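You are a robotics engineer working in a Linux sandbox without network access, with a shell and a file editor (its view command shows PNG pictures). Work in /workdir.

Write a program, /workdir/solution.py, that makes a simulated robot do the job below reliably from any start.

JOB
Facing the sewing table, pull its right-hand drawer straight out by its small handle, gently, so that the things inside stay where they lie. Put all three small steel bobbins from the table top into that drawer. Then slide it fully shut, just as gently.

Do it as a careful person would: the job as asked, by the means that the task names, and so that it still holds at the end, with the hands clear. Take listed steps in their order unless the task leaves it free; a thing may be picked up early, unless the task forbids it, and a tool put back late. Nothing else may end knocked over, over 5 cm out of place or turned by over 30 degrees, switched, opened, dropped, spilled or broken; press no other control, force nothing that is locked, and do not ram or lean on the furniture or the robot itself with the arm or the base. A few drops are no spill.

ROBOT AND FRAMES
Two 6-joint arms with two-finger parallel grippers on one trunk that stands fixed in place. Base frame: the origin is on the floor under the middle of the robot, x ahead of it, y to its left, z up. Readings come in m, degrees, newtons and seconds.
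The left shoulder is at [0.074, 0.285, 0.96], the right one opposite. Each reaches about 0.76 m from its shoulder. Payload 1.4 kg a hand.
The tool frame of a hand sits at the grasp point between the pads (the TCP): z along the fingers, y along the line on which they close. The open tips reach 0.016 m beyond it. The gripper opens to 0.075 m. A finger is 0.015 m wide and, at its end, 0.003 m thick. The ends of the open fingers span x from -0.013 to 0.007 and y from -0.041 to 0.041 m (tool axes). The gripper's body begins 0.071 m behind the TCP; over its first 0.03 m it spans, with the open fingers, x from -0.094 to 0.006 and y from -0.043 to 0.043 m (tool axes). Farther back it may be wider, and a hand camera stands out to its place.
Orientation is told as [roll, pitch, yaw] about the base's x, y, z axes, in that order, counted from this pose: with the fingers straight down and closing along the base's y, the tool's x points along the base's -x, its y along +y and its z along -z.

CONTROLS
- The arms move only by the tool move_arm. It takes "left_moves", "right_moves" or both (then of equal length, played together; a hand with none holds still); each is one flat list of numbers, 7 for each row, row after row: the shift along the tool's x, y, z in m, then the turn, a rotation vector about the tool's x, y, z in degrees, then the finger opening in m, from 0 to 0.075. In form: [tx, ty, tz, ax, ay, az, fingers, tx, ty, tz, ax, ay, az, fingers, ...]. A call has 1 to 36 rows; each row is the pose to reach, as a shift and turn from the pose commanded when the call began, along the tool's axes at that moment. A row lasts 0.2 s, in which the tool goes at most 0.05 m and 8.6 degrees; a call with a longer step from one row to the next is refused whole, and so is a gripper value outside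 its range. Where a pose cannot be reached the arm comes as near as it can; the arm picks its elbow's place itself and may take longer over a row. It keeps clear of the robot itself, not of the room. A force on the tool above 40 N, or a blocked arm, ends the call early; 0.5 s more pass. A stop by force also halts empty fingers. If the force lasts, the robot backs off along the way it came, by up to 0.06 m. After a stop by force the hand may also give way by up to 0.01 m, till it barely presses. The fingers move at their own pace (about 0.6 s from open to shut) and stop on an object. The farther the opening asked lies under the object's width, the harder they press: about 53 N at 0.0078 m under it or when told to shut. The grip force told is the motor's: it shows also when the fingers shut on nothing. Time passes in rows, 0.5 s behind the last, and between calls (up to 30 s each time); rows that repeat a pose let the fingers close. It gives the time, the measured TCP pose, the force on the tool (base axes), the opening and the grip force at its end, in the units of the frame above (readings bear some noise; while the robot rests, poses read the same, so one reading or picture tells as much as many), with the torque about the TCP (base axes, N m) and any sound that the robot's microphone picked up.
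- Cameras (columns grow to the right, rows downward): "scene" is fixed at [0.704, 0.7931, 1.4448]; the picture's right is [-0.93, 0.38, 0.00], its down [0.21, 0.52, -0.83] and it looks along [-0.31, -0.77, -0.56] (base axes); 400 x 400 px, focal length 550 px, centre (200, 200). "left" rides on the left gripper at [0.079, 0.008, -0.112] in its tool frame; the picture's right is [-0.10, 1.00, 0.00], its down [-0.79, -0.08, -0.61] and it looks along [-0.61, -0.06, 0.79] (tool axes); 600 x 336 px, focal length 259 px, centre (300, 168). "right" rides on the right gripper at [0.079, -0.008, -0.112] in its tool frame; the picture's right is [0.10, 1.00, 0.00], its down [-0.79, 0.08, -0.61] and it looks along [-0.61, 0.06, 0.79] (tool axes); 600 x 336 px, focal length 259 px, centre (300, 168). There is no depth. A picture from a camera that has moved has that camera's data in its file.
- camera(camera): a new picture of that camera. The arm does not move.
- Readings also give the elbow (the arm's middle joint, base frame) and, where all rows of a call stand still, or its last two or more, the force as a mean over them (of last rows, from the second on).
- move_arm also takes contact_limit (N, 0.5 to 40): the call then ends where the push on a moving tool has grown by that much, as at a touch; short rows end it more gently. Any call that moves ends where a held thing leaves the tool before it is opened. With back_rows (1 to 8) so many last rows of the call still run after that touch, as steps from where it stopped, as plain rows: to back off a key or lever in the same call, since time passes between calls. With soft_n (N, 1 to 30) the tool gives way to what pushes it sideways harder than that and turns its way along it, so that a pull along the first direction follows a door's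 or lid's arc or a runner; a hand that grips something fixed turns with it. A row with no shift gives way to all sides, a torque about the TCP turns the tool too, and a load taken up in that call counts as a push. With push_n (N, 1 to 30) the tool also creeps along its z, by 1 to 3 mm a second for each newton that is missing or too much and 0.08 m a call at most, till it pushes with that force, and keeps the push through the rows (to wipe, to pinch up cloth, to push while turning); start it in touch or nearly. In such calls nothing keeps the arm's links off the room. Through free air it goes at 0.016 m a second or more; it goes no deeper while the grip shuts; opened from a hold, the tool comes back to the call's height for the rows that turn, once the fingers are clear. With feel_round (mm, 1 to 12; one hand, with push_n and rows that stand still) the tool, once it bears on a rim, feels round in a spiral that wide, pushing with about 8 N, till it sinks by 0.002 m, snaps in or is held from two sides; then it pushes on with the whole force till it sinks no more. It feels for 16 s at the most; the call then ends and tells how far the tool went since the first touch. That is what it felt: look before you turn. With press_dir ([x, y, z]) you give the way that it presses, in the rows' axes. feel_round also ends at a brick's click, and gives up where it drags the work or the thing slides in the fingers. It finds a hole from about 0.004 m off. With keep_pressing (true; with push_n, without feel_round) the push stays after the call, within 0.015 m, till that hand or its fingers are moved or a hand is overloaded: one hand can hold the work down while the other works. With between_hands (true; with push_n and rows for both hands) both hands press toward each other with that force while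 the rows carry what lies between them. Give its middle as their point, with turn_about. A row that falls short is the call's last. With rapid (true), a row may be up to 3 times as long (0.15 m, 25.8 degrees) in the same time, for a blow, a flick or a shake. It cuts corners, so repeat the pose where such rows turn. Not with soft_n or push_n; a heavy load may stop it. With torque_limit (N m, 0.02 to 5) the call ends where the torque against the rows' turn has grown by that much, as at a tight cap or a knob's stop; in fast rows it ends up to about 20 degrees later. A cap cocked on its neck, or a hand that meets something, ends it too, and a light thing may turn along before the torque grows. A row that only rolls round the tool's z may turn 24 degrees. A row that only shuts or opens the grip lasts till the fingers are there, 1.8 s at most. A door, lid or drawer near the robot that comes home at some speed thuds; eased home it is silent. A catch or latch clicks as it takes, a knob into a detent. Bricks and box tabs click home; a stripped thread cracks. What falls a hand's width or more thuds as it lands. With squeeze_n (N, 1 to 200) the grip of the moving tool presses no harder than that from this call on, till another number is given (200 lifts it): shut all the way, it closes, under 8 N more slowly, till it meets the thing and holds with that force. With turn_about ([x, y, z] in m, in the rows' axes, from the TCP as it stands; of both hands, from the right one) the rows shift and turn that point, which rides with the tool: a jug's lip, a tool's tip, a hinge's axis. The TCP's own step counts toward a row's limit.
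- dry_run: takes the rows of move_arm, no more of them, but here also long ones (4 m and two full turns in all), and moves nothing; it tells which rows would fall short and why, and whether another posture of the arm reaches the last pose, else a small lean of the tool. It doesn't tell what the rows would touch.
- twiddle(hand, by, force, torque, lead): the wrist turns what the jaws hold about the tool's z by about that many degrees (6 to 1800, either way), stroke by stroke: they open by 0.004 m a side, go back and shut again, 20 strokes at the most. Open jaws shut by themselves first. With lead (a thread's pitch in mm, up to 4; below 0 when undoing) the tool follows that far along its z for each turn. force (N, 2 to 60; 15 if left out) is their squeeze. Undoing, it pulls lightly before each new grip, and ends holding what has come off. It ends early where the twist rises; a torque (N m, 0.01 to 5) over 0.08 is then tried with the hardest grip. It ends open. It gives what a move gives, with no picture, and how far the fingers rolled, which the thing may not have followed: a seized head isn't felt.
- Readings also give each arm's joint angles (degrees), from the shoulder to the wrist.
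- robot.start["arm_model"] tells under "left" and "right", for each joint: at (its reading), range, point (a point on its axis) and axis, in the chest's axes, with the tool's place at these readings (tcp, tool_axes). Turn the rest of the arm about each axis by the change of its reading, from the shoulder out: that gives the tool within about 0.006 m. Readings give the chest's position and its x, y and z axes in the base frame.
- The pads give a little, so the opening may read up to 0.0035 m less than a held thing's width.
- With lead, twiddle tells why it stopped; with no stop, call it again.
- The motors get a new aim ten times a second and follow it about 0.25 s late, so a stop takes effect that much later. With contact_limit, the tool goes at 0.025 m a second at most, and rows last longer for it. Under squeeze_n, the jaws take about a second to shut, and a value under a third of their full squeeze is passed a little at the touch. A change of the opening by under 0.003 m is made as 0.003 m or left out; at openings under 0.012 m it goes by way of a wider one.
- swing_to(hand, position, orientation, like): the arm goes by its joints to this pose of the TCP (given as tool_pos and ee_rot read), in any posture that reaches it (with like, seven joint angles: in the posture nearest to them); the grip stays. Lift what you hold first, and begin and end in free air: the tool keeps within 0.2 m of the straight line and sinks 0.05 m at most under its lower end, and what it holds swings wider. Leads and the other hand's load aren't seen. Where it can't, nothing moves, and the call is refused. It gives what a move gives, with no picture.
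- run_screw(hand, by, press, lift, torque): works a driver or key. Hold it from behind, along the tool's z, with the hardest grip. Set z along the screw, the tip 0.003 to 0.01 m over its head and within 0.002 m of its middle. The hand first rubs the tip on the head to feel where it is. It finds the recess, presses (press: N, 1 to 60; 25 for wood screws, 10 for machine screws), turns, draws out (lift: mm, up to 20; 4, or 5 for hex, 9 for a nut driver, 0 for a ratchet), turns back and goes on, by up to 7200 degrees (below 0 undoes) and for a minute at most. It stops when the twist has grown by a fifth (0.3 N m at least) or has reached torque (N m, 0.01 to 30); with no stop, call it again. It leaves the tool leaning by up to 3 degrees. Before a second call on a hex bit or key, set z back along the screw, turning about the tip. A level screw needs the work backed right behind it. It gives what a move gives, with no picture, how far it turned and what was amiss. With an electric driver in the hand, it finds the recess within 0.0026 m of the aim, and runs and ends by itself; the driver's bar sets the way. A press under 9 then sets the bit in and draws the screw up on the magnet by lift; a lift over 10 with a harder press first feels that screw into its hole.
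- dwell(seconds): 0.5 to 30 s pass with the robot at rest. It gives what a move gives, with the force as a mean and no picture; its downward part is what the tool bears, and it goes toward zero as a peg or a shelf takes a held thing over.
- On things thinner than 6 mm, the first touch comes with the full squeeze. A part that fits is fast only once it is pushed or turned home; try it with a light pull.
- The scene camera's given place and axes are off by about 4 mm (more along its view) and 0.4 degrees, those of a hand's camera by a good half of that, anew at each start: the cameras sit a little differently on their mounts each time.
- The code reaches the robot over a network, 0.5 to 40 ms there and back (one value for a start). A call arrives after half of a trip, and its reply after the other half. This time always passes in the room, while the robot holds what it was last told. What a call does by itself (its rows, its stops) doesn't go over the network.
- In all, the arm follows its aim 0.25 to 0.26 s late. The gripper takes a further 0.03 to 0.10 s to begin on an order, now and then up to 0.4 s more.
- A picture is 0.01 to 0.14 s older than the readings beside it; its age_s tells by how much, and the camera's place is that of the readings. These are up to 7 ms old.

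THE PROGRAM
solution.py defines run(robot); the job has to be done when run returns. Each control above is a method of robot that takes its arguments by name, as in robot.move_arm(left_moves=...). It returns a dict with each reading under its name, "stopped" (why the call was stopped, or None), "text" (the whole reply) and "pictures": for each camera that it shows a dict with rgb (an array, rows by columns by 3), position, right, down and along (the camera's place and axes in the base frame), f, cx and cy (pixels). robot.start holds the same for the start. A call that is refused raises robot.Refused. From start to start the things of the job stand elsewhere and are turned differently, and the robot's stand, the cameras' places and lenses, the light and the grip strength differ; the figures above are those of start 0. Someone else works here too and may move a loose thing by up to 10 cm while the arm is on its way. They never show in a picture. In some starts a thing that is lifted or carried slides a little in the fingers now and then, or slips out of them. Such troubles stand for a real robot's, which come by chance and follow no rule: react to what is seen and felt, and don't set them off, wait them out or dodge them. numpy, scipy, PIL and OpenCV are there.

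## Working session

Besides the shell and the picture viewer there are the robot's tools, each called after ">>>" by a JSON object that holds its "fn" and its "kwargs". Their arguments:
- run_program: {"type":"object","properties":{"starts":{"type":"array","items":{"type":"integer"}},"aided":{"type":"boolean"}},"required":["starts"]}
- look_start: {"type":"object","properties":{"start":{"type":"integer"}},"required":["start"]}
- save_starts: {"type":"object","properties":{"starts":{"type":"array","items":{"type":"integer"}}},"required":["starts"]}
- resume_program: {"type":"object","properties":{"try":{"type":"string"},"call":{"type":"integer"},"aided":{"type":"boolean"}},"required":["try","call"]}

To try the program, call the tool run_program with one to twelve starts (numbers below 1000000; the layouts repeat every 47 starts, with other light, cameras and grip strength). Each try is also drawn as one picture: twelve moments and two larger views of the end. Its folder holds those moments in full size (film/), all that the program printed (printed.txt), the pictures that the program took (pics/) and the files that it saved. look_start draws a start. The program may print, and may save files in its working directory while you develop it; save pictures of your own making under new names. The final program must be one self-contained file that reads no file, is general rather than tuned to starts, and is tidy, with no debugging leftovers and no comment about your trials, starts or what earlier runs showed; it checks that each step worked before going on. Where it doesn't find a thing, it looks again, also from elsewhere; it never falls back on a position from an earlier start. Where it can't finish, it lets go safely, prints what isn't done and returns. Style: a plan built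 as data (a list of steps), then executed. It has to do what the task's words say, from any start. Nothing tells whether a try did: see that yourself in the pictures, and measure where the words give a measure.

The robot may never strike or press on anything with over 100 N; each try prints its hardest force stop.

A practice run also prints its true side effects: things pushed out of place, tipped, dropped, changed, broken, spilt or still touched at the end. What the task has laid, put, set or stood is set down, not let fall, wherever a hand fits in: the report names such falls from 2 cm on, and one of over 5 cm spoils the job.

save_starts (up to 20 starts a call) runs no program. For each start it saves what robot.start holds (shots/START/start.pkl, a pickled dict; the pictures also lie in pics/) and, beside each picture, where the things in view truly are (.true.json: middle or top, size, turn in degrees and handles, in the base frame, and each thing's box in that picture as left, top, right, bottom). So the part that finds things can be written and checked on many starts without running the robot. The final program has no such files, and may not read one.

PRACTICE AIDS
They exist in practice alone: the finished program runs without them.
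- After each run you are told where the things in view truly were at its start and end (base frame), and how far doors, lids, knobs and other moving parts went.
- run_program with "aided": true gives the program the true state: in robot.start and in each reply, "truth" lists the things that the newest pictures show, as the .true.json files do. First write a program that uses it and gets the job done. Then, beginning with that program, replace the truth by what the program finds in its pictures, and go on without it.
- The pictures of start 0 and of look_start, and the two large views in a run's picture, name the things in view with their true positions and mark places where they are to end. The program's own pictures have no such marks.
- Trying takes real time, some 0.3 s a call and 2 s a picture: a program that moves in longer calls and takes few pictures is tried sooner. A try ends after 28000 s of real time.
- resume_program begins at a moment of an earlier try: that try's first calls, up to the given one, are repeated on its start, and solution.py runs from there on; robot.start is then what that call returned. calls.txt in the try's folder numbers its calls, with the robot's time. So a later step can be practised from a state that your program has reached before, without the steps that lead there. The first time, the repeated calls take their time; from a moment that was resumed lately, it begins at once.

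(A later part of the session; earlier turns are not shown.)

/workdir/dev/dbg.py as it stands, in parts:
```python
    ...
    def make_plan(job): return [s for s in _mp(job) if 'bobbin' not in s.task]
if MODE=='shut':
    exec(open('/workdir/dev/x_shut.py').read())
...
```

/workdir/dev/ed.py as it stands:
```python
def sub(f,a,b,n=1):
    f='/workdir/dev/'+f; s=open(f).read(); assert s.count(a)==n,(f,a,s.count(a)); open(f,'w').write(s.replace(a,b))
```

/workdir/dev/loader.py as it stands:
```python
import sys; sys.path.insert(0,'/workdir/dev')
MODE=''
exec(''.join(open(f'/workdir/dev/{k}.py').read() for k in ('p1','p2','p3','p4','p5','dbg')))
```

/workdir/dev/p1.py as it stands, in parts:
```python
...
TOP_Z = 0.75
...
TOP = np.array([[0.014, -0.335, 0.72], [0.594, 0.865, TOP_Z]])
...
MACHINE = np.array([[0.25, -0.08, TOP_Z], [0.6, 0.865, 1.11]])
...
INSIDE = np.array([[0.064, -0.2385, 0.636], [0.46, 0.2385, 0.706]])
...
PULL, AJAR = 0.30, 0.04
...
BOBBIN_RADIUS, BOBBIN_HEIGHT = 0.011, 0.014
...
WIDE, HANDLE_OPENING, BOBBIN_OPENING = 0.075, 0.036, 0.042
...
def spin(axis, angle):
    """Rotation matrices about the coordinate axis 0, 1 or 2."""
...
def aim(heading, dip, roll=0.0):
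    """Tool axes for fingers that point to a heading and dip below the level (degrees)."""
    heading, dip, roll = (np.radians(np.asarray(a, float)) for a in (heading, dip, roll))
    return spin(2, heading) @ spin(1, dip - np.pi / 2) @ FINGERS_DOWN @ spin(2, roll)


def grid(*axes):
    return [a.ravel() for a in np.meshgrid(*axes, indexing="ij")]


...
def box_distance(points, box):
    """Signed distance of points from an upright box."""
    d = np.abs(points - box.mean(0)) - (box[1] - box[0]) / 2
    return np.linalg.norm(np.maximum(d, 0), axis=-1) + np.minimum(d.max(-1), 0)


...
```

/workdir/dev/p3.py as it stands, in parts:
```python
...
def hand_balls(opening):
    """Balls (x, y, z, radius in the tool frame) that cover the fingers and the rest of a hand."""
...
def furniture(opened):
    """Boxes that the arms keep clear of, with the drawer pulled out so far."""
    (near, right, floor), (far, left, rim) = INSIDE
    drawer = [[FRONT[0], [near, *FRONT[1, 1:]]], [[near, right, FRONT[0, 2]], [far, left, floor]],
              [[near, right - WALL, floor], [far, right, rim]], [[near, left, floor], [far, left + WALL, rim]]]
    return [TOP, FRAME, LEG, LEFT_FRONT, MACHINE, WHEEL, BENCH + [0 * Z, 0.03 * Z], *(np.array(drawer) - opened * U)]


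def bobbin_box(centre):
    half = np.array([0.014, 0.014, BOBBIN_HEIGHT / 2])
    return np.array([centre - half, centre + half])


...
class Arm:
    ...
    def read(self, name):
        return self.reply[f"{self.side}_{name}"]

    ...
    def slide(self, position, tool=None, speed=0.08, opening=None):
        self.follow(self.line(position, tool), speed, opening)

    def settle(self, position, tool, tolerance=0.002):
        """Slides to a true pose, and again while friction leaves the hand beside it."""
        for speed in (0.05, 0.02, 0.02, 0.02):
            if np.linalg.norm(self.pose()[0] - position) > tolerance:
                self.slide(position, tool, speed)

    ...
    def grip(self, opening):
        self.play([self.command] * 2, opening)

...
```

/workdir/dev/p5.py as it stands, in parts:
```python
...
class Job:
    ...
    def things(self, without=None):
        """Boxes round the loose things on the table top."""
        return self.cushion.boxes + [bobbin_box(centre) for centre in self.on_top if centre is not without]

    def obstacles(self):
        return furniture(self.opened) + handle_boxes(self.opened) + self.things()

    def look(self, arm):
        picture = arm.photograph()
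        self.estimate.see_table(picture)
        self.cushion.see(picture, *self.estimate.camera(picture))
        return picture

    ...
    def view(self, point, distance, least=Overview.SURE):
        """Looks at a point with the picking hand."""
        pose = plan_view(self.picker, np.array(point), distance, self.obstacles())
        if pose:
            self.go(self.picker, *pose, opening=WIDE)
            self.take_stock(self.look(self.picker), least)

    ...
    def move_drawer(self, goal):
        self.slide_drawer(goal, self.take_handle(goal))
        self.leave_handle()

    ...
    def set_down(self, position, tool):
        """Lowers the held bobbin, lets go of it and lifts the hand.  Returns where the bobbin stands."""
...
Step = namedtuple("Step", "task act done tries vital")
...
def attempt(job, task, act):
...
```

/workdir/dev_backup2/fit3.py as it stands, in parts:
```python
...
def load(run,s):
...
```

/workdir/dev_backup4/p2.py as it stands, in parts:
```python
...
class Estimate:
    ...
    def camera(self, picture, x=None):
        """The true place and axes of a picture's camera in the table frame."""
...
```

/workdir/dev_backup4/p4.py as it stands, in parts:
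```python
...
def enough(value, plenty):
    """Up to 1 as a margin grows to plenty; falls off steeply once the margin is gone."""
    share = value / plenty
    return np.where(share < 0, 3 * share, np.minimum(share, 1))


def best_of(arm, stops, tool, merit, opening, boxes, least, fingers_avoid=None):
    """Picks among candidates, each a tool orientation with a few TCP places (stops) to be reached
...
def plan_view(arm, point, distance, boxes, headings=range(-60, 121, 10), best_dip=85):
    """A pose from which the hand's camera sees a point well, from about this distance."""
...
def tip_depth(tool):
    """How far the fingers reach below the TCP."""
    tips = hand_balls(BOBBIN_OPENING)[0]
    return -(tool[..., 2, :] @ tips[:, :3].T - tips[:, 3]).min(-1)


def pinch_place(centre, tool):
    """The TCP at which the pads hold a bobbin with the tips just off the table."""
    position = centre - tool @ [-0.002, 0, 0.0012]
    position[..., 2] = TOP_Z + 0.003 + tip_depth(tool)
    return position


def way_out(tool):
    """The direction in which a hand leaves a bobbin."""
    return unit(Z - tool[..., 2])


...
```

View /workdir/dev/b.png

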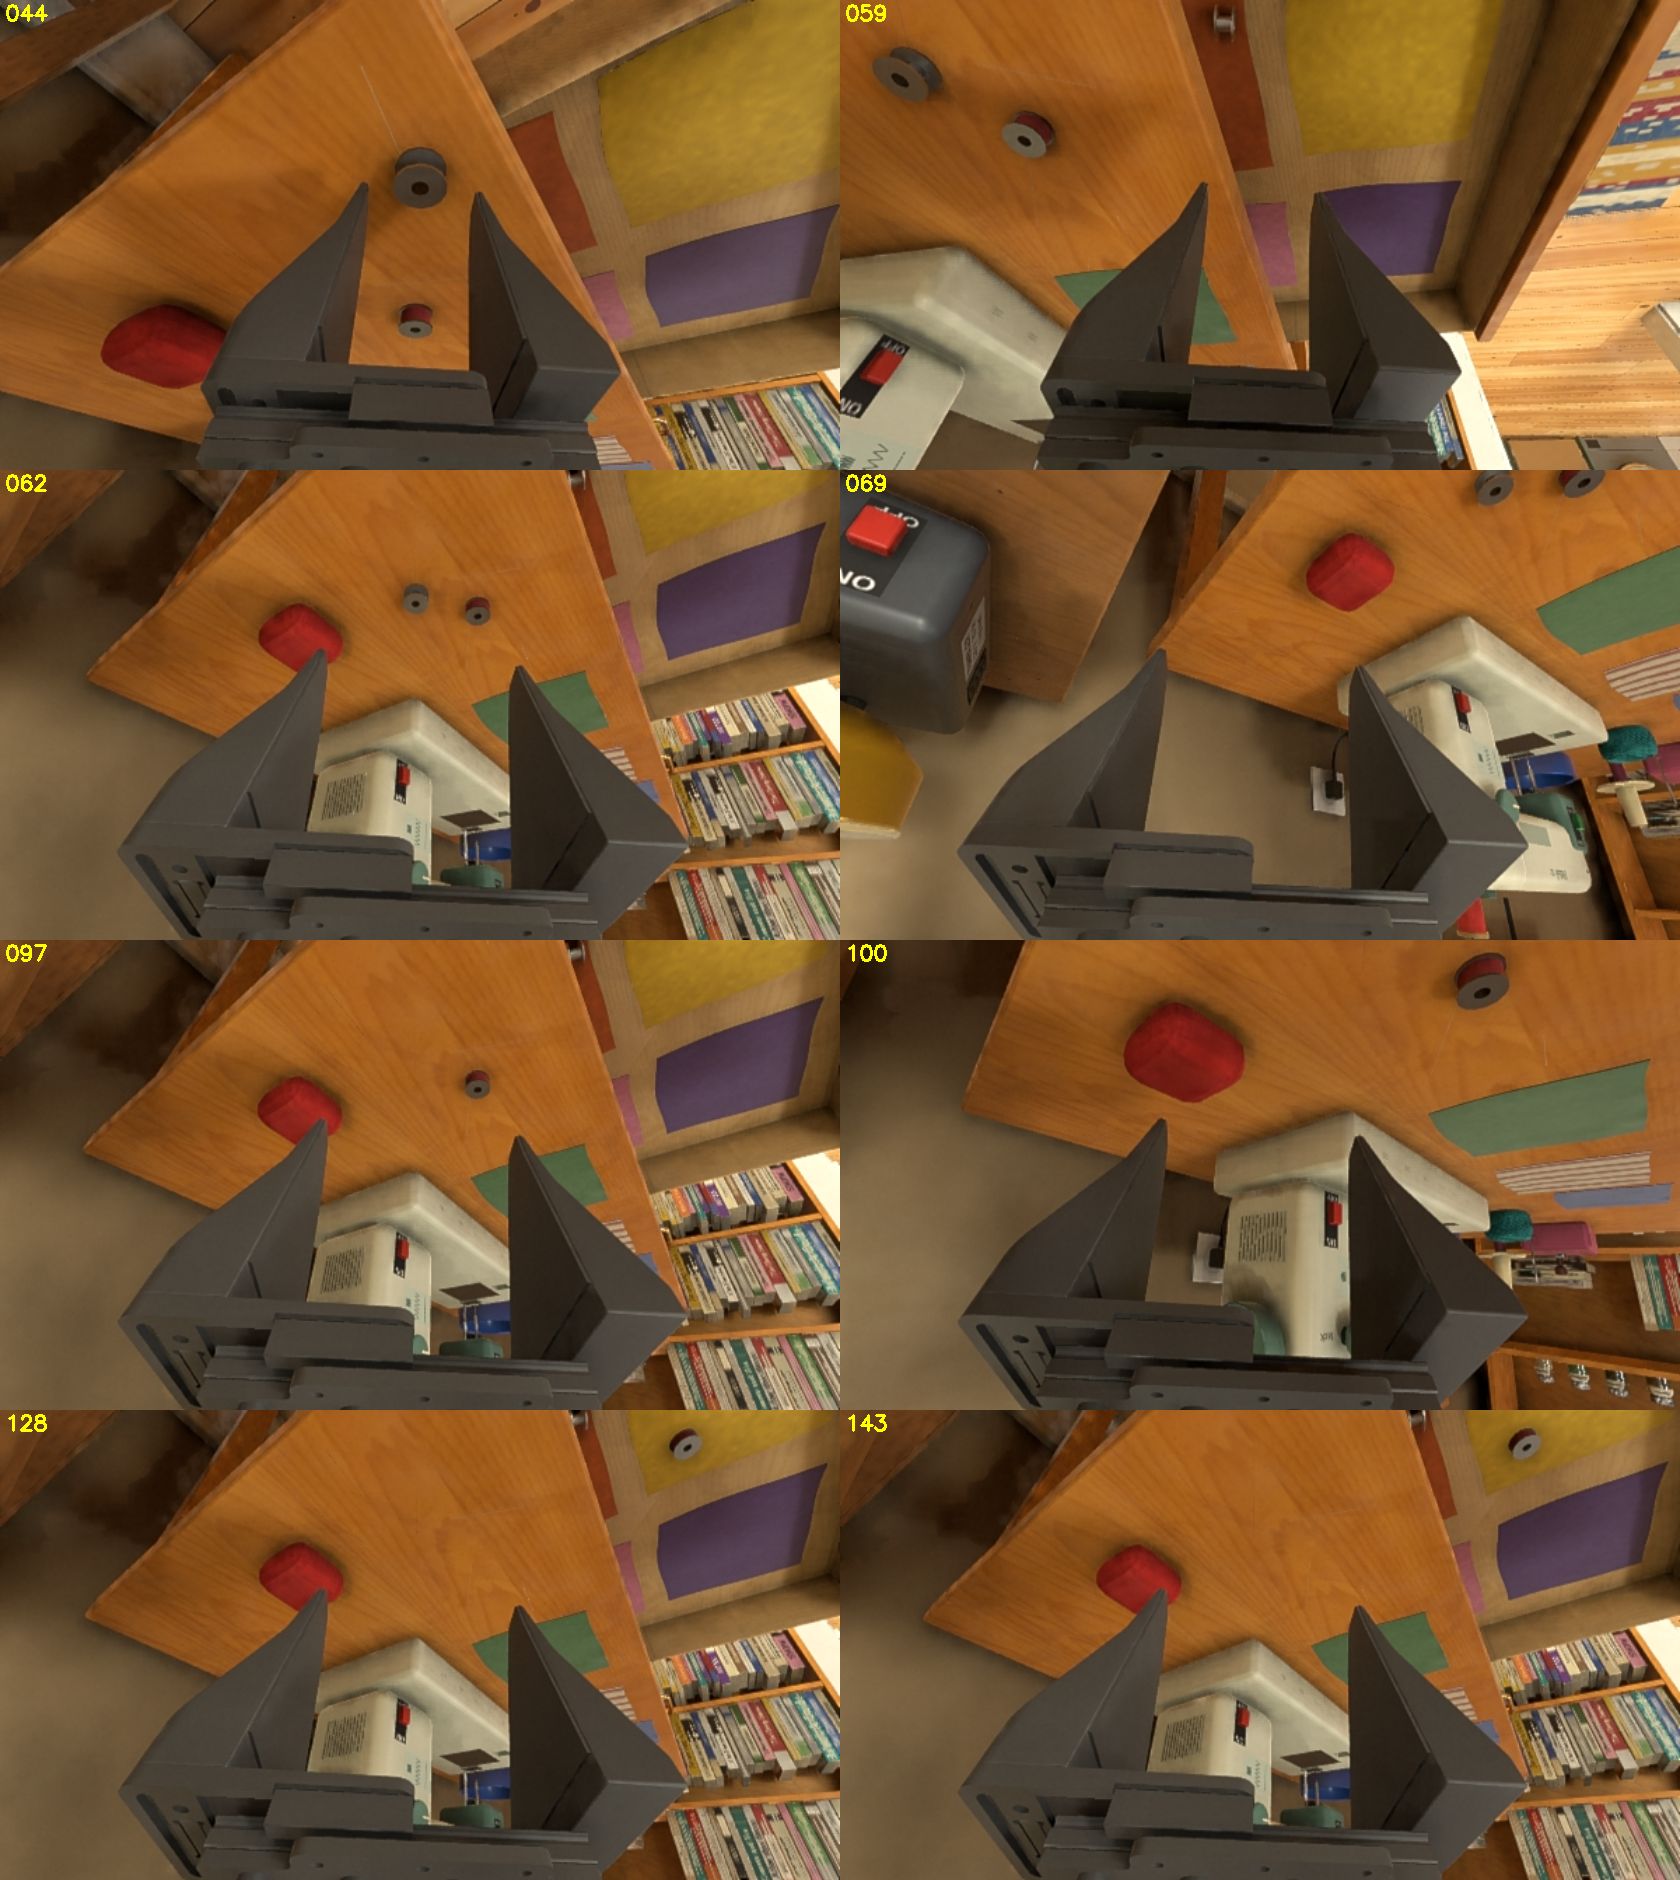

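```bash
cd /workdir/runs && echo "runs with printed:" $(ls */printed.txt | wc -l); echo; for r in $(ls -d 0[12][0-9]_* 03*); do n=$(cat $r/printed.txt $r/trace.txt 2>/dev/null | grep -c "left the tool"); m=$(cat $r/printed.txt 2>/dev/null | grep -c "not in the fingers"); c=$(wc -l < $r/calls.txt); [ $c -gt 115 -o $n -gt 0 ] && echo -n "$r:$c:s$n:m$m  "; done; echo; grep -h "left the tool" */printed.txt | cut -c1-120 | sort | uniq -c
cd 034_start442; python3 - <<'E'
import cv2,numpy as np
n=['130','137','141','146','149','151','162','165']
ims=[cv2.putText(cv2.resize(cv2.imread(f'pics/{k}_right.png'),None,fx=1.2,fy=1.2),k,(5,20),0,.7,(0,255,255),2) for k in n[:8]]
cv2.imwrite('/workdir/dev/b.png',np.vstack([np.hstack(ims[i:i+2]) for i in range(0,8,2)]))
E
```

```text
runs with printed: 109

010_start47:129:s0:m0  011_start48:213:s0:m0  013_start47:122:s0:m0  014_start47:275:s0:m0  015_start47:254:s0:m0  016_start48:129:s0:m0  016_start58:126:s0:m0  016_start81:721:s0:m1  018_start134:138:s0:m0  018_start175:152:s0:m0  018_start60:136:s0:m0  018_start67:116:s0:m0  018_start72:141:s0:m0  018_start95:138:s0:m1  019_start107:118:s0:m0  019_start108:152:s4:m0  019_start110:118:s0:m0  019_start111:116:s0:m0  019_start114:127:s0:m0  019_start120:133:s2:m1  019_start123:139:s0:m1  019_start142:158:s0:m0  020_start75:281:s0:m0  020_start85:292:s0:m0  021_start122:312:s0:m0  021_start132:346:s0:m0  022_start104:174:s0:m1  022_start117:135:s0:m0  022_start119:122:s0:m0  022_start124:122:s0:m0  022_start155:127:s0:m0  022_start181:137:s2:m0  022_start222:154:s0:m0  023_start169:603:s0:m0  023_start179:248:s2:m0  024_start216:354:s0:m0  024_start226:344:s0:m0  025_start235:134:s0:m0  025_start237:121:s0:m0  025_start239:136:s0:m0  025_start240:127:s0:m0  025_start246:133:s0:m0  025_start263:175:s0:m0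  025_start266:123:s0:m0  025_start276:118:s0:m0  025_start279:153:s0:m0  026_start279:168:s0:m0  027_start263:162:s0:m0  029_start266:412:s0:m0  029_start279:123:s0:m0  031_start423:153:s0:m0  031_start424:161:s0:m0  031_start425:138:s0:m0  031_start427:166:s0:m1  031_start428:134:s0:m0  031_start429:151:s0:m0  031_start430:144:s0:m0  031_start431:136:s0:m0  031_start432:176:s0:m2  031_start433:155:s0:m0  031_start434:153:s0:m0  032_start432:218:s0:m3  032_start433:249:s0:m1  032_start434:199:s0:m0  034_start435:162:s0:m1  034_start436:148:s0:m0  034_start437:139:s0:m0  034_start438:143:s0:m0  034_start439:143:s0:m0  034_start440:176:s0:m1  034_start441:136:s0:m0  034_start442:223:s1:m0  034_start443:156:s0:m0  
      1 While trying to grip: the right arm was stopped (stopped in row 5 (right hand): the held thing left the tool; the comman
      1 While trying to put bobbin 1 of 3 in: the right arm was stopped (stopped in row 1 (right hand): the held thing left the 
      1 While trying to put bobbin 1 of 3 in: the right arm was stopped (stopped in row 8 (right hand): the held thing left the 
      1 While trying to put bobbin 2 of 3 in: the right arm was stopped (stopped in row 1 (right hand): the held thing left the 
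      1 While trying to put bobbin 3 of 3 in: the right arm was stopped (stopped in row 2 (right hand): the held thing left the 
      1 While trying to put bobbin 3 of 3 in: the right arm was stopped (stopped in row 9 (right hand): the held thing left the 
```

View /workdir/dev/b.png

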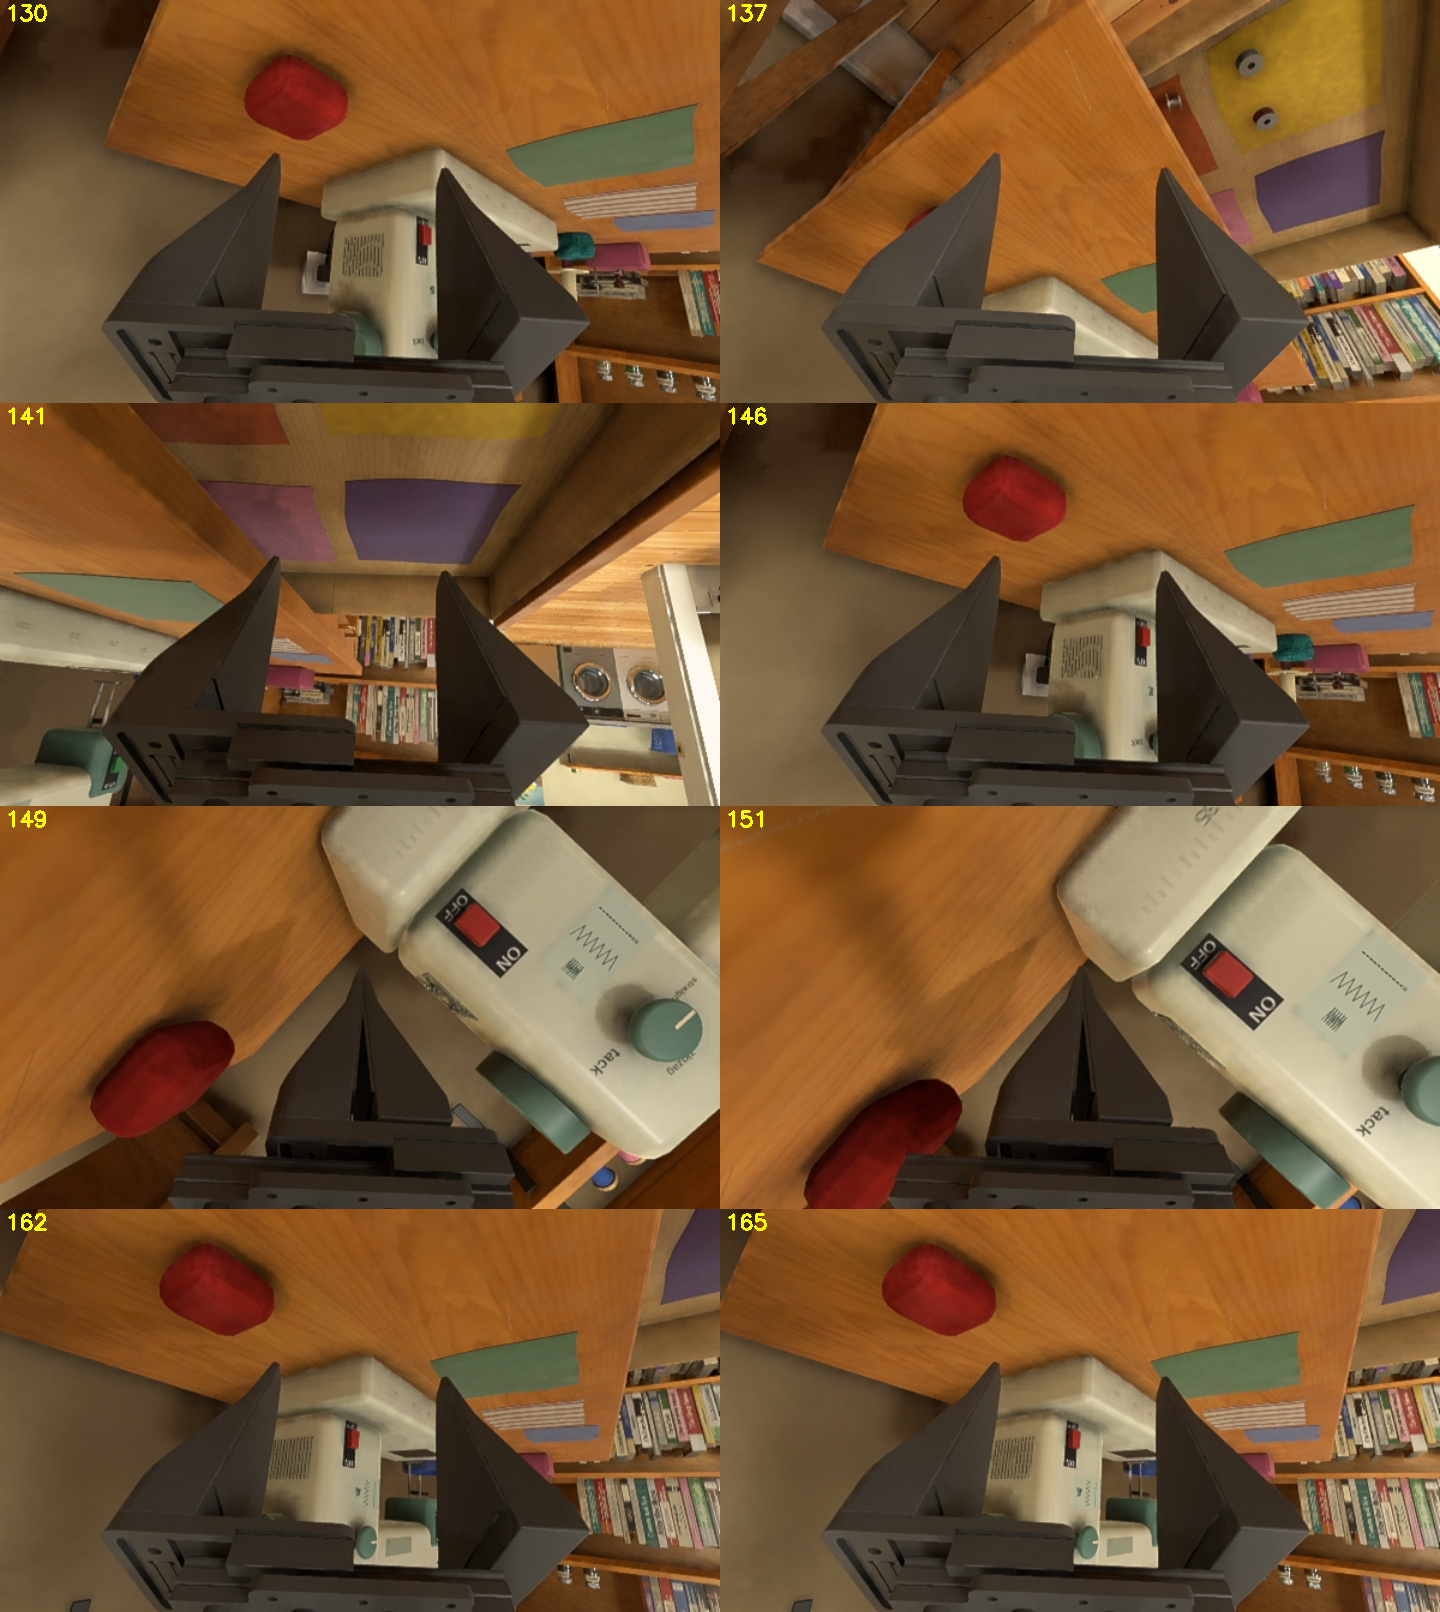

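```bash
cd /workdir/runs && for r in 019_start108 019_start120 022_start181 023_start179; do echo == $r; grep -B4 -A7 "left the tool" $r/trace.txt | cut -c1-170 | head -26; done; python3 - <<'E'
import pickle
log=pickle.load(open('/workdir/runs/032_start433/log.pkl','rb'))
print([t for t in log[0][2]['truth'] if t['name']=='bobbin'][0])
E
```

```text
== 019_start108
#59   true [227.  -64.3 757. ] [ 86.3 -96.2 757. ] [ -80.6 -144.2  644. ]
#60 slide right [ 84.4 -97.7 769.1] err [2.  1.2 0.6] F [-1.3 -2.   0.8] w 43.2 
#61 slide right [ 84.4 -97.7 769.1] err [0.6 2.  0.1] F [4.1 5.8 2.8] w 43.2 
#62 slide right [ 84.4 -97.7 769.1] err [ 1.1  1.2 -0.4] F [2.3 4.1 0.6] w 43.2 
While trying to put bobbin 2 of 3 in: the right arm was stopped (stopped in row 1 (right hand): the held thing left the tool; the commanded pose is now the measured one).
#65 spread 0.042 0.0416 [ 85.5 -99.7 769.7]
#66 slide right [  74.9 -109.8  848.3] err [1.3 2.5 1.1] F [ 0.4 -0.8 -1.1] w 41.6 
#67  table right (33, 22) dr 250.2 place [613.2 -98.1 -44.8]
#67  top [ 89. -98.] [224. -64.] in [ -82.2 -140.5] cu [ 284. -232.]
#67   true [227.  -64.3 757. ] [ 87.7 -99.  757. ] [ -80.6 -144.2  644. ]
#68 spread 0.042 0.0416 [  78.  -108.9  848.5]
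#69 slide right [  78.9 -108.1  828.1] err [-0.4  0.5 -3. ] F [-3.4 -3.5  1.9] w 41.6 
--
#89  table right (34, 7) dr 250.3 place [613.6 -97.5 -44.9]
#89  bobbin 0.57 [226.1 -65.4] [226.9 -66.4]
#89   true [227.  -64.3 757. ] [-79.2 -86.3 644. ] [ -80.6 -144.2  644. ]
#90 slide right [222.9 -68.  767.6] err [0.1 0.6 1. ] F [-6.3 -6.1  1.9] w 42.4 
While trying to put bobbin 3 of 3 in: the right arm was stopped (stopped in row 2 (right hand): the held thing left the tool; the commanded pose is now the measured one).
#93 spread 0.042 0.042 [224.4 -66.6 768.2]
#94 slide right [194.1 -79.2 841.2] err [2.2 1.1 0.5] F [ 8.1  9.2 -1.8] w 42.0 
#95  table right (39, 4) dr 250.3 place [613.5 -97.6 -44.9]
#95  top [224. -59.] in [ -82.2 -138.5] [-81.2 -80.5] cu [ 282. -232.]
#95   true [225.6 -61.5 757. ] [-79.2 -86.3 644. ] [ -80.6 -144.2  644. ]
#96 spread 0.042 0.042 [198.7 -81.2 841.5]
#97 slide right [197.5 -70.  822.4] err [-2.2 -1.1 -4.6] F [ -7.7 -11.8   2.1] w 42.0 
== 019_start120
#74 slide right [184.9 -67.4 767.6] err [ 0.7  0.5 -0.8] F [-6.2 -5.7  1.5] w 41.9 
#75 grip 6 0.0304 8.0 [186.2 -67.5 766.8] dip 42
#76 grip 25 0.0299 26.1 [185.3 -66.6 766.8] dip 42
#77 slide right [185.3 -66.6 792.8] err [2.5 0.4 2.4] F [ 4.6  3.2 -2.4] w 29.9 
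While trying to put bobbin 3 of 3 in: the right arm was stopped (stopped in row 9 (right hand): the held thing left the tool; the commanded pose is now the measured one).
#79 slide right [  40.  -159.9  792.8] err [-1.  -2.1 -2.5] F [ 7.1  6.1 -2.3] w 0.0 
While trying to put bobbin 3 of 3 in: the bobbin is not in the fingers.
#81 spread 0.042 0.0419 [  38.6 -163.6  789.6]
#82 slide right [  33.8 -181.9  867.4] err [-1.1 -1.  -2.6] F [ 4.5  3.  -2.9] w 41.9 
#83  table right (20, 24) dr 238.4 place [ 639.  -138.2  -45. ]
#83  top [129. -99.] in [-76.4 -52.5] [-66.4  29.5] cu [ 278. -234.]
#83   true [-73.5 -58.  645. ] [ 131.5 -101.8  757. ] [-63.6  22.6 645. ]
== 022_start181
#33  table right (33, 5) dr 245.7 place [642.9 -68.5 -45.9]
#33  bobbin 0.42 [  68.  -220.8] [  67.8 -221.3]
#33   true [ 335.2 -164.   757. ] [166.2 -68.6 757. ] [  67.2 -219.9  757. ]
#34 slide right [  66.3 -222.8  768.7] err [ 0.6 -1.2 -0.6] F [-1.1 -0.4  1.9] w 42.0 
While trying to put bobbin 1 of 3 in: the right arm was stopped (stopped in row 1 (right hand): the held thing left the tool; the commanded pose is now the measured one).
#37 spread 0.042 0.0425 [  66.8 -224.1  767.7]
#38 slide right [  62.3 -228.4  847.4] err [-0.7  0.5 -0.6] F [ 5.2  5.4 -2.2] w 42.5 
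#39  table right (59, 13) dr 245.7 place [642.8 -68.6 -45.9]
#39  top [167. -69.] [  68. -220.] [ 333. -164.] in cu [ 284. -236.]
#39   true [ 335.2 -164.   757. ] [166.2 -68.6 757. ] [  67.2 -219.9  757. ]
#40 spread 0.042 0.0425 [  60.7 -227.3  845. ]
#41 slide right [  63.8 -225.5  828.5] err [-1.9 -0.7 -2.7] F [-1.7 -2.9  0.8] w 42.5 
== 023_start179
#241 grip 2 0.0294 4.0 [ 84.7 -97.3 768.9] dip 70
#242 grip 25 0.0287 21.7 [ 84.7 -97.3 768.9] dip 70
EXP (2, 25) d70 r16 a0 29.4 28.7 mv 0
#243 slide right [ 84.7 -97.3 780.9] err [-0.9  0.4 -2.6] F [ 0.4  0.1 -1.5] w 28.7 
While trying to grip: the right arm was stopped (stopped in row 5 (right hand): the held thing left the tool; the commanded pose is now the measured one).
#246 spread 0.042 0.0422 [  68.7 -109.4  782.1]
#247 slide right [  59.6 -120.4  860.8] err [-1.4  1.  -1.9] F [ 1.6  0.5 -3.1] w 42.2 
#248  table right (57, 47) dr -1.2 place [ 601.1 -103.   -45.2]
#248  top [ 97. -87.] [  87. -223.] [  62. -287.] in cu [ 282. -234.]
#248   true [  85.6 -227.   757. ] [ 96.9 -88.4 757. ] [  60.1 -289.2  757. ]
All steps are done.
{'name': 'bobbin', 'centre': [0.537, -0.31, 0.757], 'size': [0.022, 0.022, 0.014], 'yaw': 151.0, 'tilt': 0, 'foot_top_z': [0.75, 0.764]}
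```

```bash
cd /workdir/dev && cat x_grip.py | head -60; cat t_det.py | head -50
```

```text
def _true(job):
    H=[np.array(t['handles'][0]) for t in job.robot.start['truth'] if t['name']=='sewing table right drawer'][0]
    return [(((np.array(t['centre'])-H*[1,1,0])@spin(2,-np.pi/4)),t) for t in _R.log[-1][2]['truth'] if t['name']=='bobbin']
def make_plan(job):
    def go():
        arm=job.picker; job.rest(job.arms['left']); job.find_bobbins(); rng=np.random.default_rng(int(job.estimate['table'][0]*1e6))
        home=np.array([0.11,-0.13,0.757]); b=min(job.on_top,key=lambda c:np.linalg.norm(c-home))
        others=[c for c in job.on_top if c is not b]
        cands=[np.array([u,v,.757]) for u in np.arange(.07,.17,.01) for v in np.arange(-.22,-.08,.01)]
        home=max(cands,key=lambda c:min(nearest(c,others)[0],.11)-2*max(0,arm.distance(c)-.56)-.1*np.linalg.norm(c-home))
        res=[]
        def mine():
            return min(_true(job),key=lambda t:-nearest(t[0],others)[0])
        for n in range(TRIALS):
            job.view(b,0.3); c,t=mine()
            pass
            if abs(c[2]-.757)>.002: print('EXP tipped or fell',c); break
            b=job.on_top[nearest(c,job.on_top)[1]]
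            dip,along,up,rel=trial(rng)
            if np.linalg.norm(b-home)>0.025: dip,along,up,rel=max(45,min(75,75-300*(arm.distance(b)-.56))),0,-1,0
            turn=t['turn']+45 if 'turn' in t else [v for k,v in t.items() if 'turn' in k or 'yaw' in k][0]+45
            heading=(turn+rel-5)%90+5
            tool=aim(heading,dip); pos=pinch_place(b,tool)+along*1e-3*spin(2,np.radians(heading))[:,0]+up*1e-3*Z
            if not arm.solve(pos,tool)[1]: print('EXP unreachable'); continue
            off=pos-b; b2=job.close_in(b,pos,tool,BOBBIN_OPENING)
            if b2 is None: print('EXP lost'); continue
            b=b2; arm.settle(b+off,tool,0.0015); p0=arm.pose()[0]; c0=mine()[0]; ax=spin(2,np.radians(heading))
            if TOUCH:
                arm.bear(-0.008*Z,tool,-2*Z,0.01); p,tl=arm.pose(); tips=hand_balls(BOBBIN_OPENING)[0]; low=(p[2]+tl[2]@tips[:,:3].T-tips[:,3]).min()-TOP_Z
                print('EXP touch dip %d lowest %.1f'%(dip,low*1e3)); arm.relax(); arm.slide(b+off+0.006*Z,tool); arm.settle(b+off,tool,0.0015); p0=arm.pose()[0]
            how=HOW[n%len(HOW)]; ws=[]
            for sq in how:
                try: arm.grip(0)
                except Setback as e: pass
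                ws.append(round(arm.read('grip_width')*1e3,1))
            c1,t1=mine(); e=(p0-pinch_place(b,tool))@ax*1e3; w=arm.read('grip_width')*1e3
            print('#',how,'d%d r%d a%.0f'%(dip,abs(rel-45),e[0]),*ws,'mv %.0f'%((c1-c0)@ax*1e3)[0])
            job.look(arm); print('#G',len(_R.log)-1,*b,*(c1-c0),w)
            job.forget(b)
            if w>26 and CARRY:
                p=arm.pose()[0]; ws=[]
                try:
                    arm.slide(p+0.012*Z,speed=0.05); ws.append(arm.read('grip_width'))
                    for d in (-0.05,0,-0.05,0):
                        arm.slide(p+0.012*Z+d*ax[:,0],tool,0.12); ws.append(arm.read('grip_width'))
                except Setback as e: print('EXP   dropped')
                print('EXP   carry',np.array(ws)*1e3,'tilt',mine()[1]['tilt']); arm.slide(p,tool,0.03); w=arm.read('grip_width')*1e3
            if w>12 and np.linalg.norm(b-home)>0.02:
                p=arm.pose()[0]; arm.slide(p+0.012*Z); arm.slide(home+off+0.012*Z,tool); arm.slide(home+off,tool,0.03); b=home
            arm.grip(BOBBIN_OPENING); arm.slide(arm.pose()[0]+0.05*Z)
    n=[0]
    def once(): n[0]+=1; return n[0]>1
    return [Step("find the sewing table", job.find_table, lambda: job.table_found, 3, True),Step('grip',go,once,1,False)]
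TRIALS,TOUCH,HOW,CARRY=24,False,[(200,)],False
def trial(rng): return rng.choice([43,50,60,70,80]),rng.uniform(-4,4),0,45+rng.choice([-1,1])*rng.uniform(15,21)
from lib import *
D=pickle.load(open('det.pkl','rb'))
def views(d):
    p=Picture(d['data']); p.hidden=np.unpackbits(d['hidden']).reshape(336,600)>0
    scr=[MACHINE]+[c+np.array([[-0.031,-0.031,-0.024],[0.031,0.031,0.016]]) for c in d['cushion']]
    top=Overview(p,d['eye'],d['axes'],np.array([TOP[0],[0.5,0.2,TOP_Z]]),scr)
    floor=np.array([INSIDE[0]-d['opened']*U,[0.1,INSIDE[1,1],INSIDE[0,2]]])
    return p,top,Overview(p,d['eye'],d['axes'],floor,furniture(d['opened']))
if __name__=='__main__':
  miss=[];false=[];hit=[]
  for k,d in enumerate(D):
    if d['opened']<.2 or d['eye'][2]<.77: continue
    p,top,dr=views(d)
    for name,o,bs in (('top',top,[b for b in d['bobbins'] if b[2]>.7]),('dr',dr,[b for b in d['bobbins'] if b[2]<.7])):
        f=o.bobbins(0.5); sc=o.sc; used=set()
        for b in bs:
            el=np.degrees(np.arcsin(unit(d['eye']-b)[2])); dist=np.linalg.norm(d['eye']-b)
            j=[j for j,x in enumerate(f) if np.hypot(*(x-b)[:2])<.014]; used|=set(j)
            if o.shows(b+0.016*np.array([U,V,-U,-V,Z/2])).all(): hit.append((max(sc[j],default=0),el,dist,name=='top',k,*b[:2]))
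        false+=[(sc[j],name=='top',k,*x[:2],d['eye'][2]) for j,x in enumerate(f) if j not in used]
  hit=np.array(hit);false=np.array(false)
  print(len(hit),'visible; low ones: score,elev,dist,top,k'); print(hit[hit[:,0]<1.1][np.argsort(hit[hit[:,0]<1.1][:,0])][:45]); print('false'); print(false[np.argsort(-false[:,0])][:20])
```

```bash
cd /workdir && cat > solution.py <<'E'
def run(robot):
    s=robot.start
    print(s['text'][:900])
    r=robot.camera(camera='right')
    print([t for t in r['truth'] if t['name']=='bobbin'])
E
head -5 runs/034_start442/calls.txt; ls runs/034_start442/pics | head -30 | tr '\n' ' '; cat runs/034_start442/pics/059_right.json | head -c 600
```

```text
1 2.6 s move_arm
2 2.6 s camera
3 5.5 s move_arm
4 5.5 s camera
5 9.8 s move_arm
000_left.json 000_left.png 000_right.json 000_right.png 000_scene.json 000_scene.png 002_left.json 002_left.png 005_left.json 005_left.png 007_right.json 007_right.png 010_right.json 010_right.png 011_scene.json 011_scene.png 014_left.json 014_left.png 016_left.json 016_left.png 034_left.json 034_left.png 038_right.json 038_right.png 042_right.json 042_right.png 044_right.json 044_right.png 059_right.json 059_right.png {"position": [0.4578, -0.173, 0.9522], "right": [-0.5162, 0.8563, -0.0182], "down": [0.5767, 0.3632, 0.7319], "along": [0.6333, 0.3672, -0.6812], "f": 259.3, "cx": 300.0, "cy": 168.0, "age_s": 0.091}
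```

>>> {"fn": "resume_program", "kwargs": {"try": "034_start442", "call": 41, "aided": true}}

```text
start 442: the program ran to its end; ended at 100 s after 1 calls; force stops 0; side effects: bobbin is still touched; picture: runs/035_start442/film.png
truly, at the start (base frame, m): sewing table right drawer middle [0.822, -0.175, 0.651], slid to 0.0 (shut 0.0, open 0.34); bobbin middle [0.642, -0.289, 0.757], turned -136.0 degrees; bobbin middle [0.645, -0.228, 0.757], turned -130.0 degrees; bobbin middle [0.523, -0.252, 0.757], turned 78.0 degrees; rough stone middle [0.293, -0.583, 0.863], turned 64.0 degrees; rough stone middle [0.345, -0.53, 0.863], turned 160.0 degrees; stone tray middle [0.368, -0.552, 0.862], turned -135.0 degrees; rough stone middle [0.335, -0.626, 0.863], turned -176.0 degrees; rough stone middle [0.399, -0.477, 0.865], turned 116.0 degrees; rough stone middle [0.388, -0.573, 0.864], turned 169.0 degrees; pot saucer middle [0.184, -0.679, 0.862], turned 135.0 degrees; rough stone middle [0.442, -0.521, 0.864], turned -103.0 degrees; clay pot middle [0.269, -0.792, 0.895], turned 135.0 degrees; potting bench left drawer middle [0.264, -0.734, 0.751], slid to 0.0 (shut 0.0, open 0.34); soil scoop middle [0.163, -0.841, 0.871], turned 135.0 degrees; stone tumbler middle [0.559, -0.757, 0.935], turned -135.0 degrees
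truly, at the end (base frame, m): sewing table right drawer middle [0.614, 0.033, 0.651], slid to 0.2951 (shut 0.0, open 0.34); bobbin middle [0.642, -0.289, 0.757], turned -136.0 degrees; sewing table right drawer inside top [0.652, -0.005, 0.636], turned -135.0 degrees; bobbin middle [0.645, -0.228, 0.757], turned -130.0 degrees; bobbin middle [0.583, -0.175, 0.782], turned 96.0 degrees; orange cloth square middle [0.646, -0.157, 0.637], its own corners [[0.653, -0.04, 0.637], [0.531, -0.154, 0.637], [0.637, -0.27, 0.637], [0.759, -0.156, 0.637]], 100% lying open; yellow cloth square middle [0.511, -0.023, 0.637], its own corners [[0.518, 0.095, 0.637], [0.396, -0.02, 0.637], [0.502, -0.136, 0.637], [0.624, -0.022, 0.637]], 100% lying open; pin cushion middle [0.707, -0.396, 0.77]; green patch middle [0.814, -0.082, 0.751], its own corners [[0.818, 0.025, 0.751], [0.71, -0.076, 0.751], [0.809, -0.185, 0.751], [0.916, -0.084, 0.751]], 100% lying open; pink cloth square middle [0.801, -0.002, 0.637], its own corners [[0.808, 0.116, 0.637], [0.686, 0.002, 0.637], [0.792, -0.115, 0.637], [0.914, 0.0, 0.637]], 100% lying open; rough stone middle [0.399, -0.477, 0.865], turned 116.0 degrees; purple cloth square middle [0.667, 0.133, 0.637], its own corners [[0.674, 0.25, 0.637], [0.552, 0.136, 0.637], [0.658, 0.02, 0.637], [0.78, 0.134, 0.637]], 100% lying open; rough stone middle [0.442, -0.521, 0.864], turned -103.0 degrees; rough stone middle [0.345, -0.53, 0.863], turned 160.0 degrees; stone tray middle [0.368, -0.552, 0.862], turned -135.0 degrees; sewing machine middle [1.025, -0.184, 0.922], turned -135.0 degrees
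truly, parts that move: sewing table right drawer slides from 0 (shut) to 340 (open) mm: 0 at the start, 0 to 295.1 on the way, 295.1 at the end; potting bench left drawer slides from 0 (shut) to 340 (open) mm: 0 at the start, 0 to 0 on the way, 0 at the end
time: 99.5
left_tool_pos: [0.3588, 0.3203, 1.0198]
left_ee_rot: [0.3, -30.5, -34.8]
left_contact_force: [-0.7, -1.4, -1.4]
left_ft_torque: [-0.02, -0.01, 0.02]
left_grip_width: 0.0748
left_gripper_force: 0.1
left_joint angles: [-10.0, -7.5, 0.0, 104.0, 60.7, 69.3, -40.5]
left_elbow: [0.0462, 0.2971, 1.2219]
right_tool_pos: [0.5702, -0.1758, 0.7956]
right_ee_rot: [0.2, -9.2, 4.4]
right_contact_force: [-3.7, -2.3, 0.9]
right_ft_torque: [0.07, -0.09, 0.07]
right_grip_width: 0.0213
right_gripper_force: 50.9
right_joint angles: [13.3, 79.1, 0.0, 17.8, 74.0, 91.2, 8.8]
right_elbow: [0.332, -0.236, 1.0099]
right joints allow a turn about the tool's z of: [110.0, -130.0]
chest position: [-0.0001, 0.0, 0.96]
chest axes: [[1.0, 0.0, 0.0], [0.0, 1.0, 0.0], [0.0, 0.0, 1.0]]
[{'name': 'bobbin', 'centre': [0.642, -0.289, 0.757], 'size': [0.022, 0.022, 0.014], 'yaw': -136.0, 'tilt': 0, 'foot_top_z': [0.75, 0.764]}, {'name': 'bobbin', 'centre': [0.645, -0.228, 0.757], 'size': [0.022, 0.022, 0.014], 'yaw': -130.0, 'tilt': 0, 'foot_top_z': [0.75, 0.764]}, {'name': 'bobbin', 'centre': [0.583, -0.175, 0.782], 'size': [0.022, 0.022, 0.014], 'yaw': 96.0, 'tilt': 1, 'foot_top_z': [0.775, 0.789]}]
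```

```bash
cd /workdir/dev && cat > x_tip.py <<'E'
def _true(job):
    H=[np.array(t['handles'][0]) for t in job.robot.start['truth'] if t['name']=='sewing table right drawer'][0]
    return [(((np.array(t['centre'])-H*[1,1,0])@spin(2,-np.pi/4)),t) for t in _R.log[-1][2]['truth'] if t['name']=='bobbin']
def plan_pinch(arm, centre, opened, things):
    heading, dip = grid(np.arange(-45, 136, 7.5), np.arange(42, 49, 3))
    tool = aim(heading, dip); position = pinch_place(centre, tool)
    stops = [position, position + 0.025 * way_out(tool), position + 0.07 * way_out(tool), position + 0.025 * Z]
    k, score = best_of(arm, stops, tool, -dip/20, BOBBIN_OPENING, furniture(opened) + things, (0.001, 0.005), things + [MACHINE])
    return None if k is None else (score, position[k], tool[k])
def plan_topple(arm, centre, axis, opened, things):
    heading, dip, roll, way = grid(np.arange(-30, 136, 15), np.arange(36, 91, 9), np.arange(-180, 180, 30), [-1, 1])
    tool, push, tips = aim(heading, dip, roll), way[:, None] * axis, hand_balls(0)[0][:12]
    balls = tips[:, :3] @ np.swapaxes(tool, 1, 2)
    lead = ((balls * push[:, None]).sum(2) + tips[:, 3]).max(1)
    middle = balls[:, :6].mean(1)
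    position = centre - middle - (lead - (middle * push).sum(1) + BOBBIN_HEIGHT / 2 + 0.008)[:, None] * push
    position[:, 2] = centre[2] - BOBBIN_RADIUS + 0.007 - (balls[..., 2] - tips[:, 3]).min(1)
    shift = 0.032 * push + 0.018 * Z
    boxes = furniture(opened) + things
    walls = [box for box in boxes if box[1, 2] > centre[2]]
    landing = centre + 0.025 * push
    free = np.min([box_distance(landing, box) for box in walls], 0) - BOBBIN_RADIUS
    free = np.minimum(free, -box_distance(landing[:, :2], TOP[:, :2]) - 0.02) if centre[2] > TOP_Z else free
    merit = enough(free, 0.01) + 0.5 * np.minimum((tool[..., 2] * push).sum(1), 0)
    stops = [position, position + shift, position - 0.04 * tool[..., 2], position - 0.1 * tool[..., 2]]
    k, _ = best_of(arm, stops, tool, merit, 0, boxes, (0.004, 0.008), walls)
    if k is not None: print('#plan',heading[k],dip[k],roll[k],'push %.0f'%np.degrees(np.arctan2(push[k,1],push[k,0])))
    return None if k is None else (position[k], tool[k], shift[k])
def make_plan(job):
    def go():
        arm=job.picker; rng=np.random.default_rng(int(job.estimate['table'][0]*1e6)); laid=[]
        for n in range(3):
            job.stowed=[np.array([-.1,0.3+k,.64]) for k in range(n)]
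            for _ in range(4):
                if attempt(job,'pick',job.pick): break
                attempt(job,'regroup',job.regroup)
            if job.held is None: break
            top=n==2; N=3000
            u=rng.uniform(.06,.22,N) if top else rng.uniform(-.16,-.0,N); v=rng.uniform(-.29,-.05,N) if top else rng.uniform(-.21,.0,N)
            h=rng.uniform(-20,170,N); tool=aim(h,np.full(N,112)); fl=TOP_Z if top else INSIDE[0,2]
            c=np.column_stack([u,v,np.full(N,fl+.016)]); pos=c-tool@job.held.place; pos[:,2]=np.maximum(pos[:,2],fl+.004+tip_depth(tool))
            bx=furniture(job.opened)+job.things()+[bobbin_box(l[0])+[[-.03]*3,[.03,.03,0]] for l in laid]
            k,_=best_of(arm,[pos+z*Z for z in (0,.04,.08,.13)],tool,rng.uniform(0,12,N),BOBBIN_OPENING,bx,(.005,.008),[b for b in bx if b[1,2]>fl])
            if k is None: print('EXP no place'); break
            job.go(arm,pos[k]+.03*Z,tool[k],speed=.12,margin=.012); job.set_down(pos[k],tool[k]); arm.slide(pos[k]+.12*Z)
            job.view(c[k],.25); p,t=min(_true(job),key=lambda t:np.linalg.norm(t[0]-c[k]))
            job.on_top=[b for b in job.on_top if np.linalg.norm(b-p)>.03]
            print('EXP laid',p*1e3,'h %.0f'%h[k],'yaw',t['yaw']+45,'tilt',t['tilt']); laid.append((p,h[k],t['tilt']))
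        first=len(_R.log)
        for u,v,d in job.SEARCH[:3]+job.SEARCH[4:]: job.view((u,v,TOP_Z),d)
        for v in (-.14,.08): job.view((-.06,v,INSIDE[0,2]),.35)
        for p,h,t in laid:
            for hs,dp in (((20,30,40),60),((70,80,90),85)):
                pose=plan_view(arm,p,.2,job.obstacles(),hs,dp)
                if pose: job.go(arm,*pose); job.look(arm)
        pickle.dump((laid,first,len(_R.log)),open('laid.pkl','wb')); print('EXP views to',len(_R.log)-1)
        job.on_top=[]
        for p,h,t in laid:
            if t<60: continue
            job.view(p,.22); job.on_top=[]
            plan=plan_topple(arm,p,spin(2,np.radians(h))[:,0],job.opened,job.things()+[bobbin_box(l[0]) for l in laid if l[0] is not p])
            if plan is None: print('EXP no topple'); continue
            pos,tool,shift=plan
            arm.grip(0); job.go(arm,pos-.1*tool[:,2],tool,margin=.012); arm.slide(pos,tool,.05); arm.settle(pos,tool)
            arm.slide(pos+shift,tool,.03); arm.slide(pos+shift-.09*tool[:,2],tool)
            job.view(p,.22); q,t=min(_true(job),key=lambda t:np.linalg.norm(t[0]-p)); print('EXP toppled',(q-p)*1e3,'tilt',t['tilt'])
    n=[0]
    def once(): n[0]+=1; return n[0]>1
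    return [Step("find the sewing table", job.find_table, lambda: job.table_found, 3, True),
        Step("pull the drawer out", lambda: job.move_drawer(PULL), lambda: job.opened > PULL - 0.03, 4, True),Step('tip',go,once,1,False)]
E
python3 - <<'E'
from ed import sub
sub('dbg.py',"if MODE=='shut':","if MODE=='tip':\n    exec(open('/workdir/dev/x_tip.py').read())\nif MODE=='shut':")
E
cd /workdir; sed "s/MODE=''/MODE='tip'/" dev/loader.py > solution.py; python3 -c "import solution"
```

```text
(no output)
```

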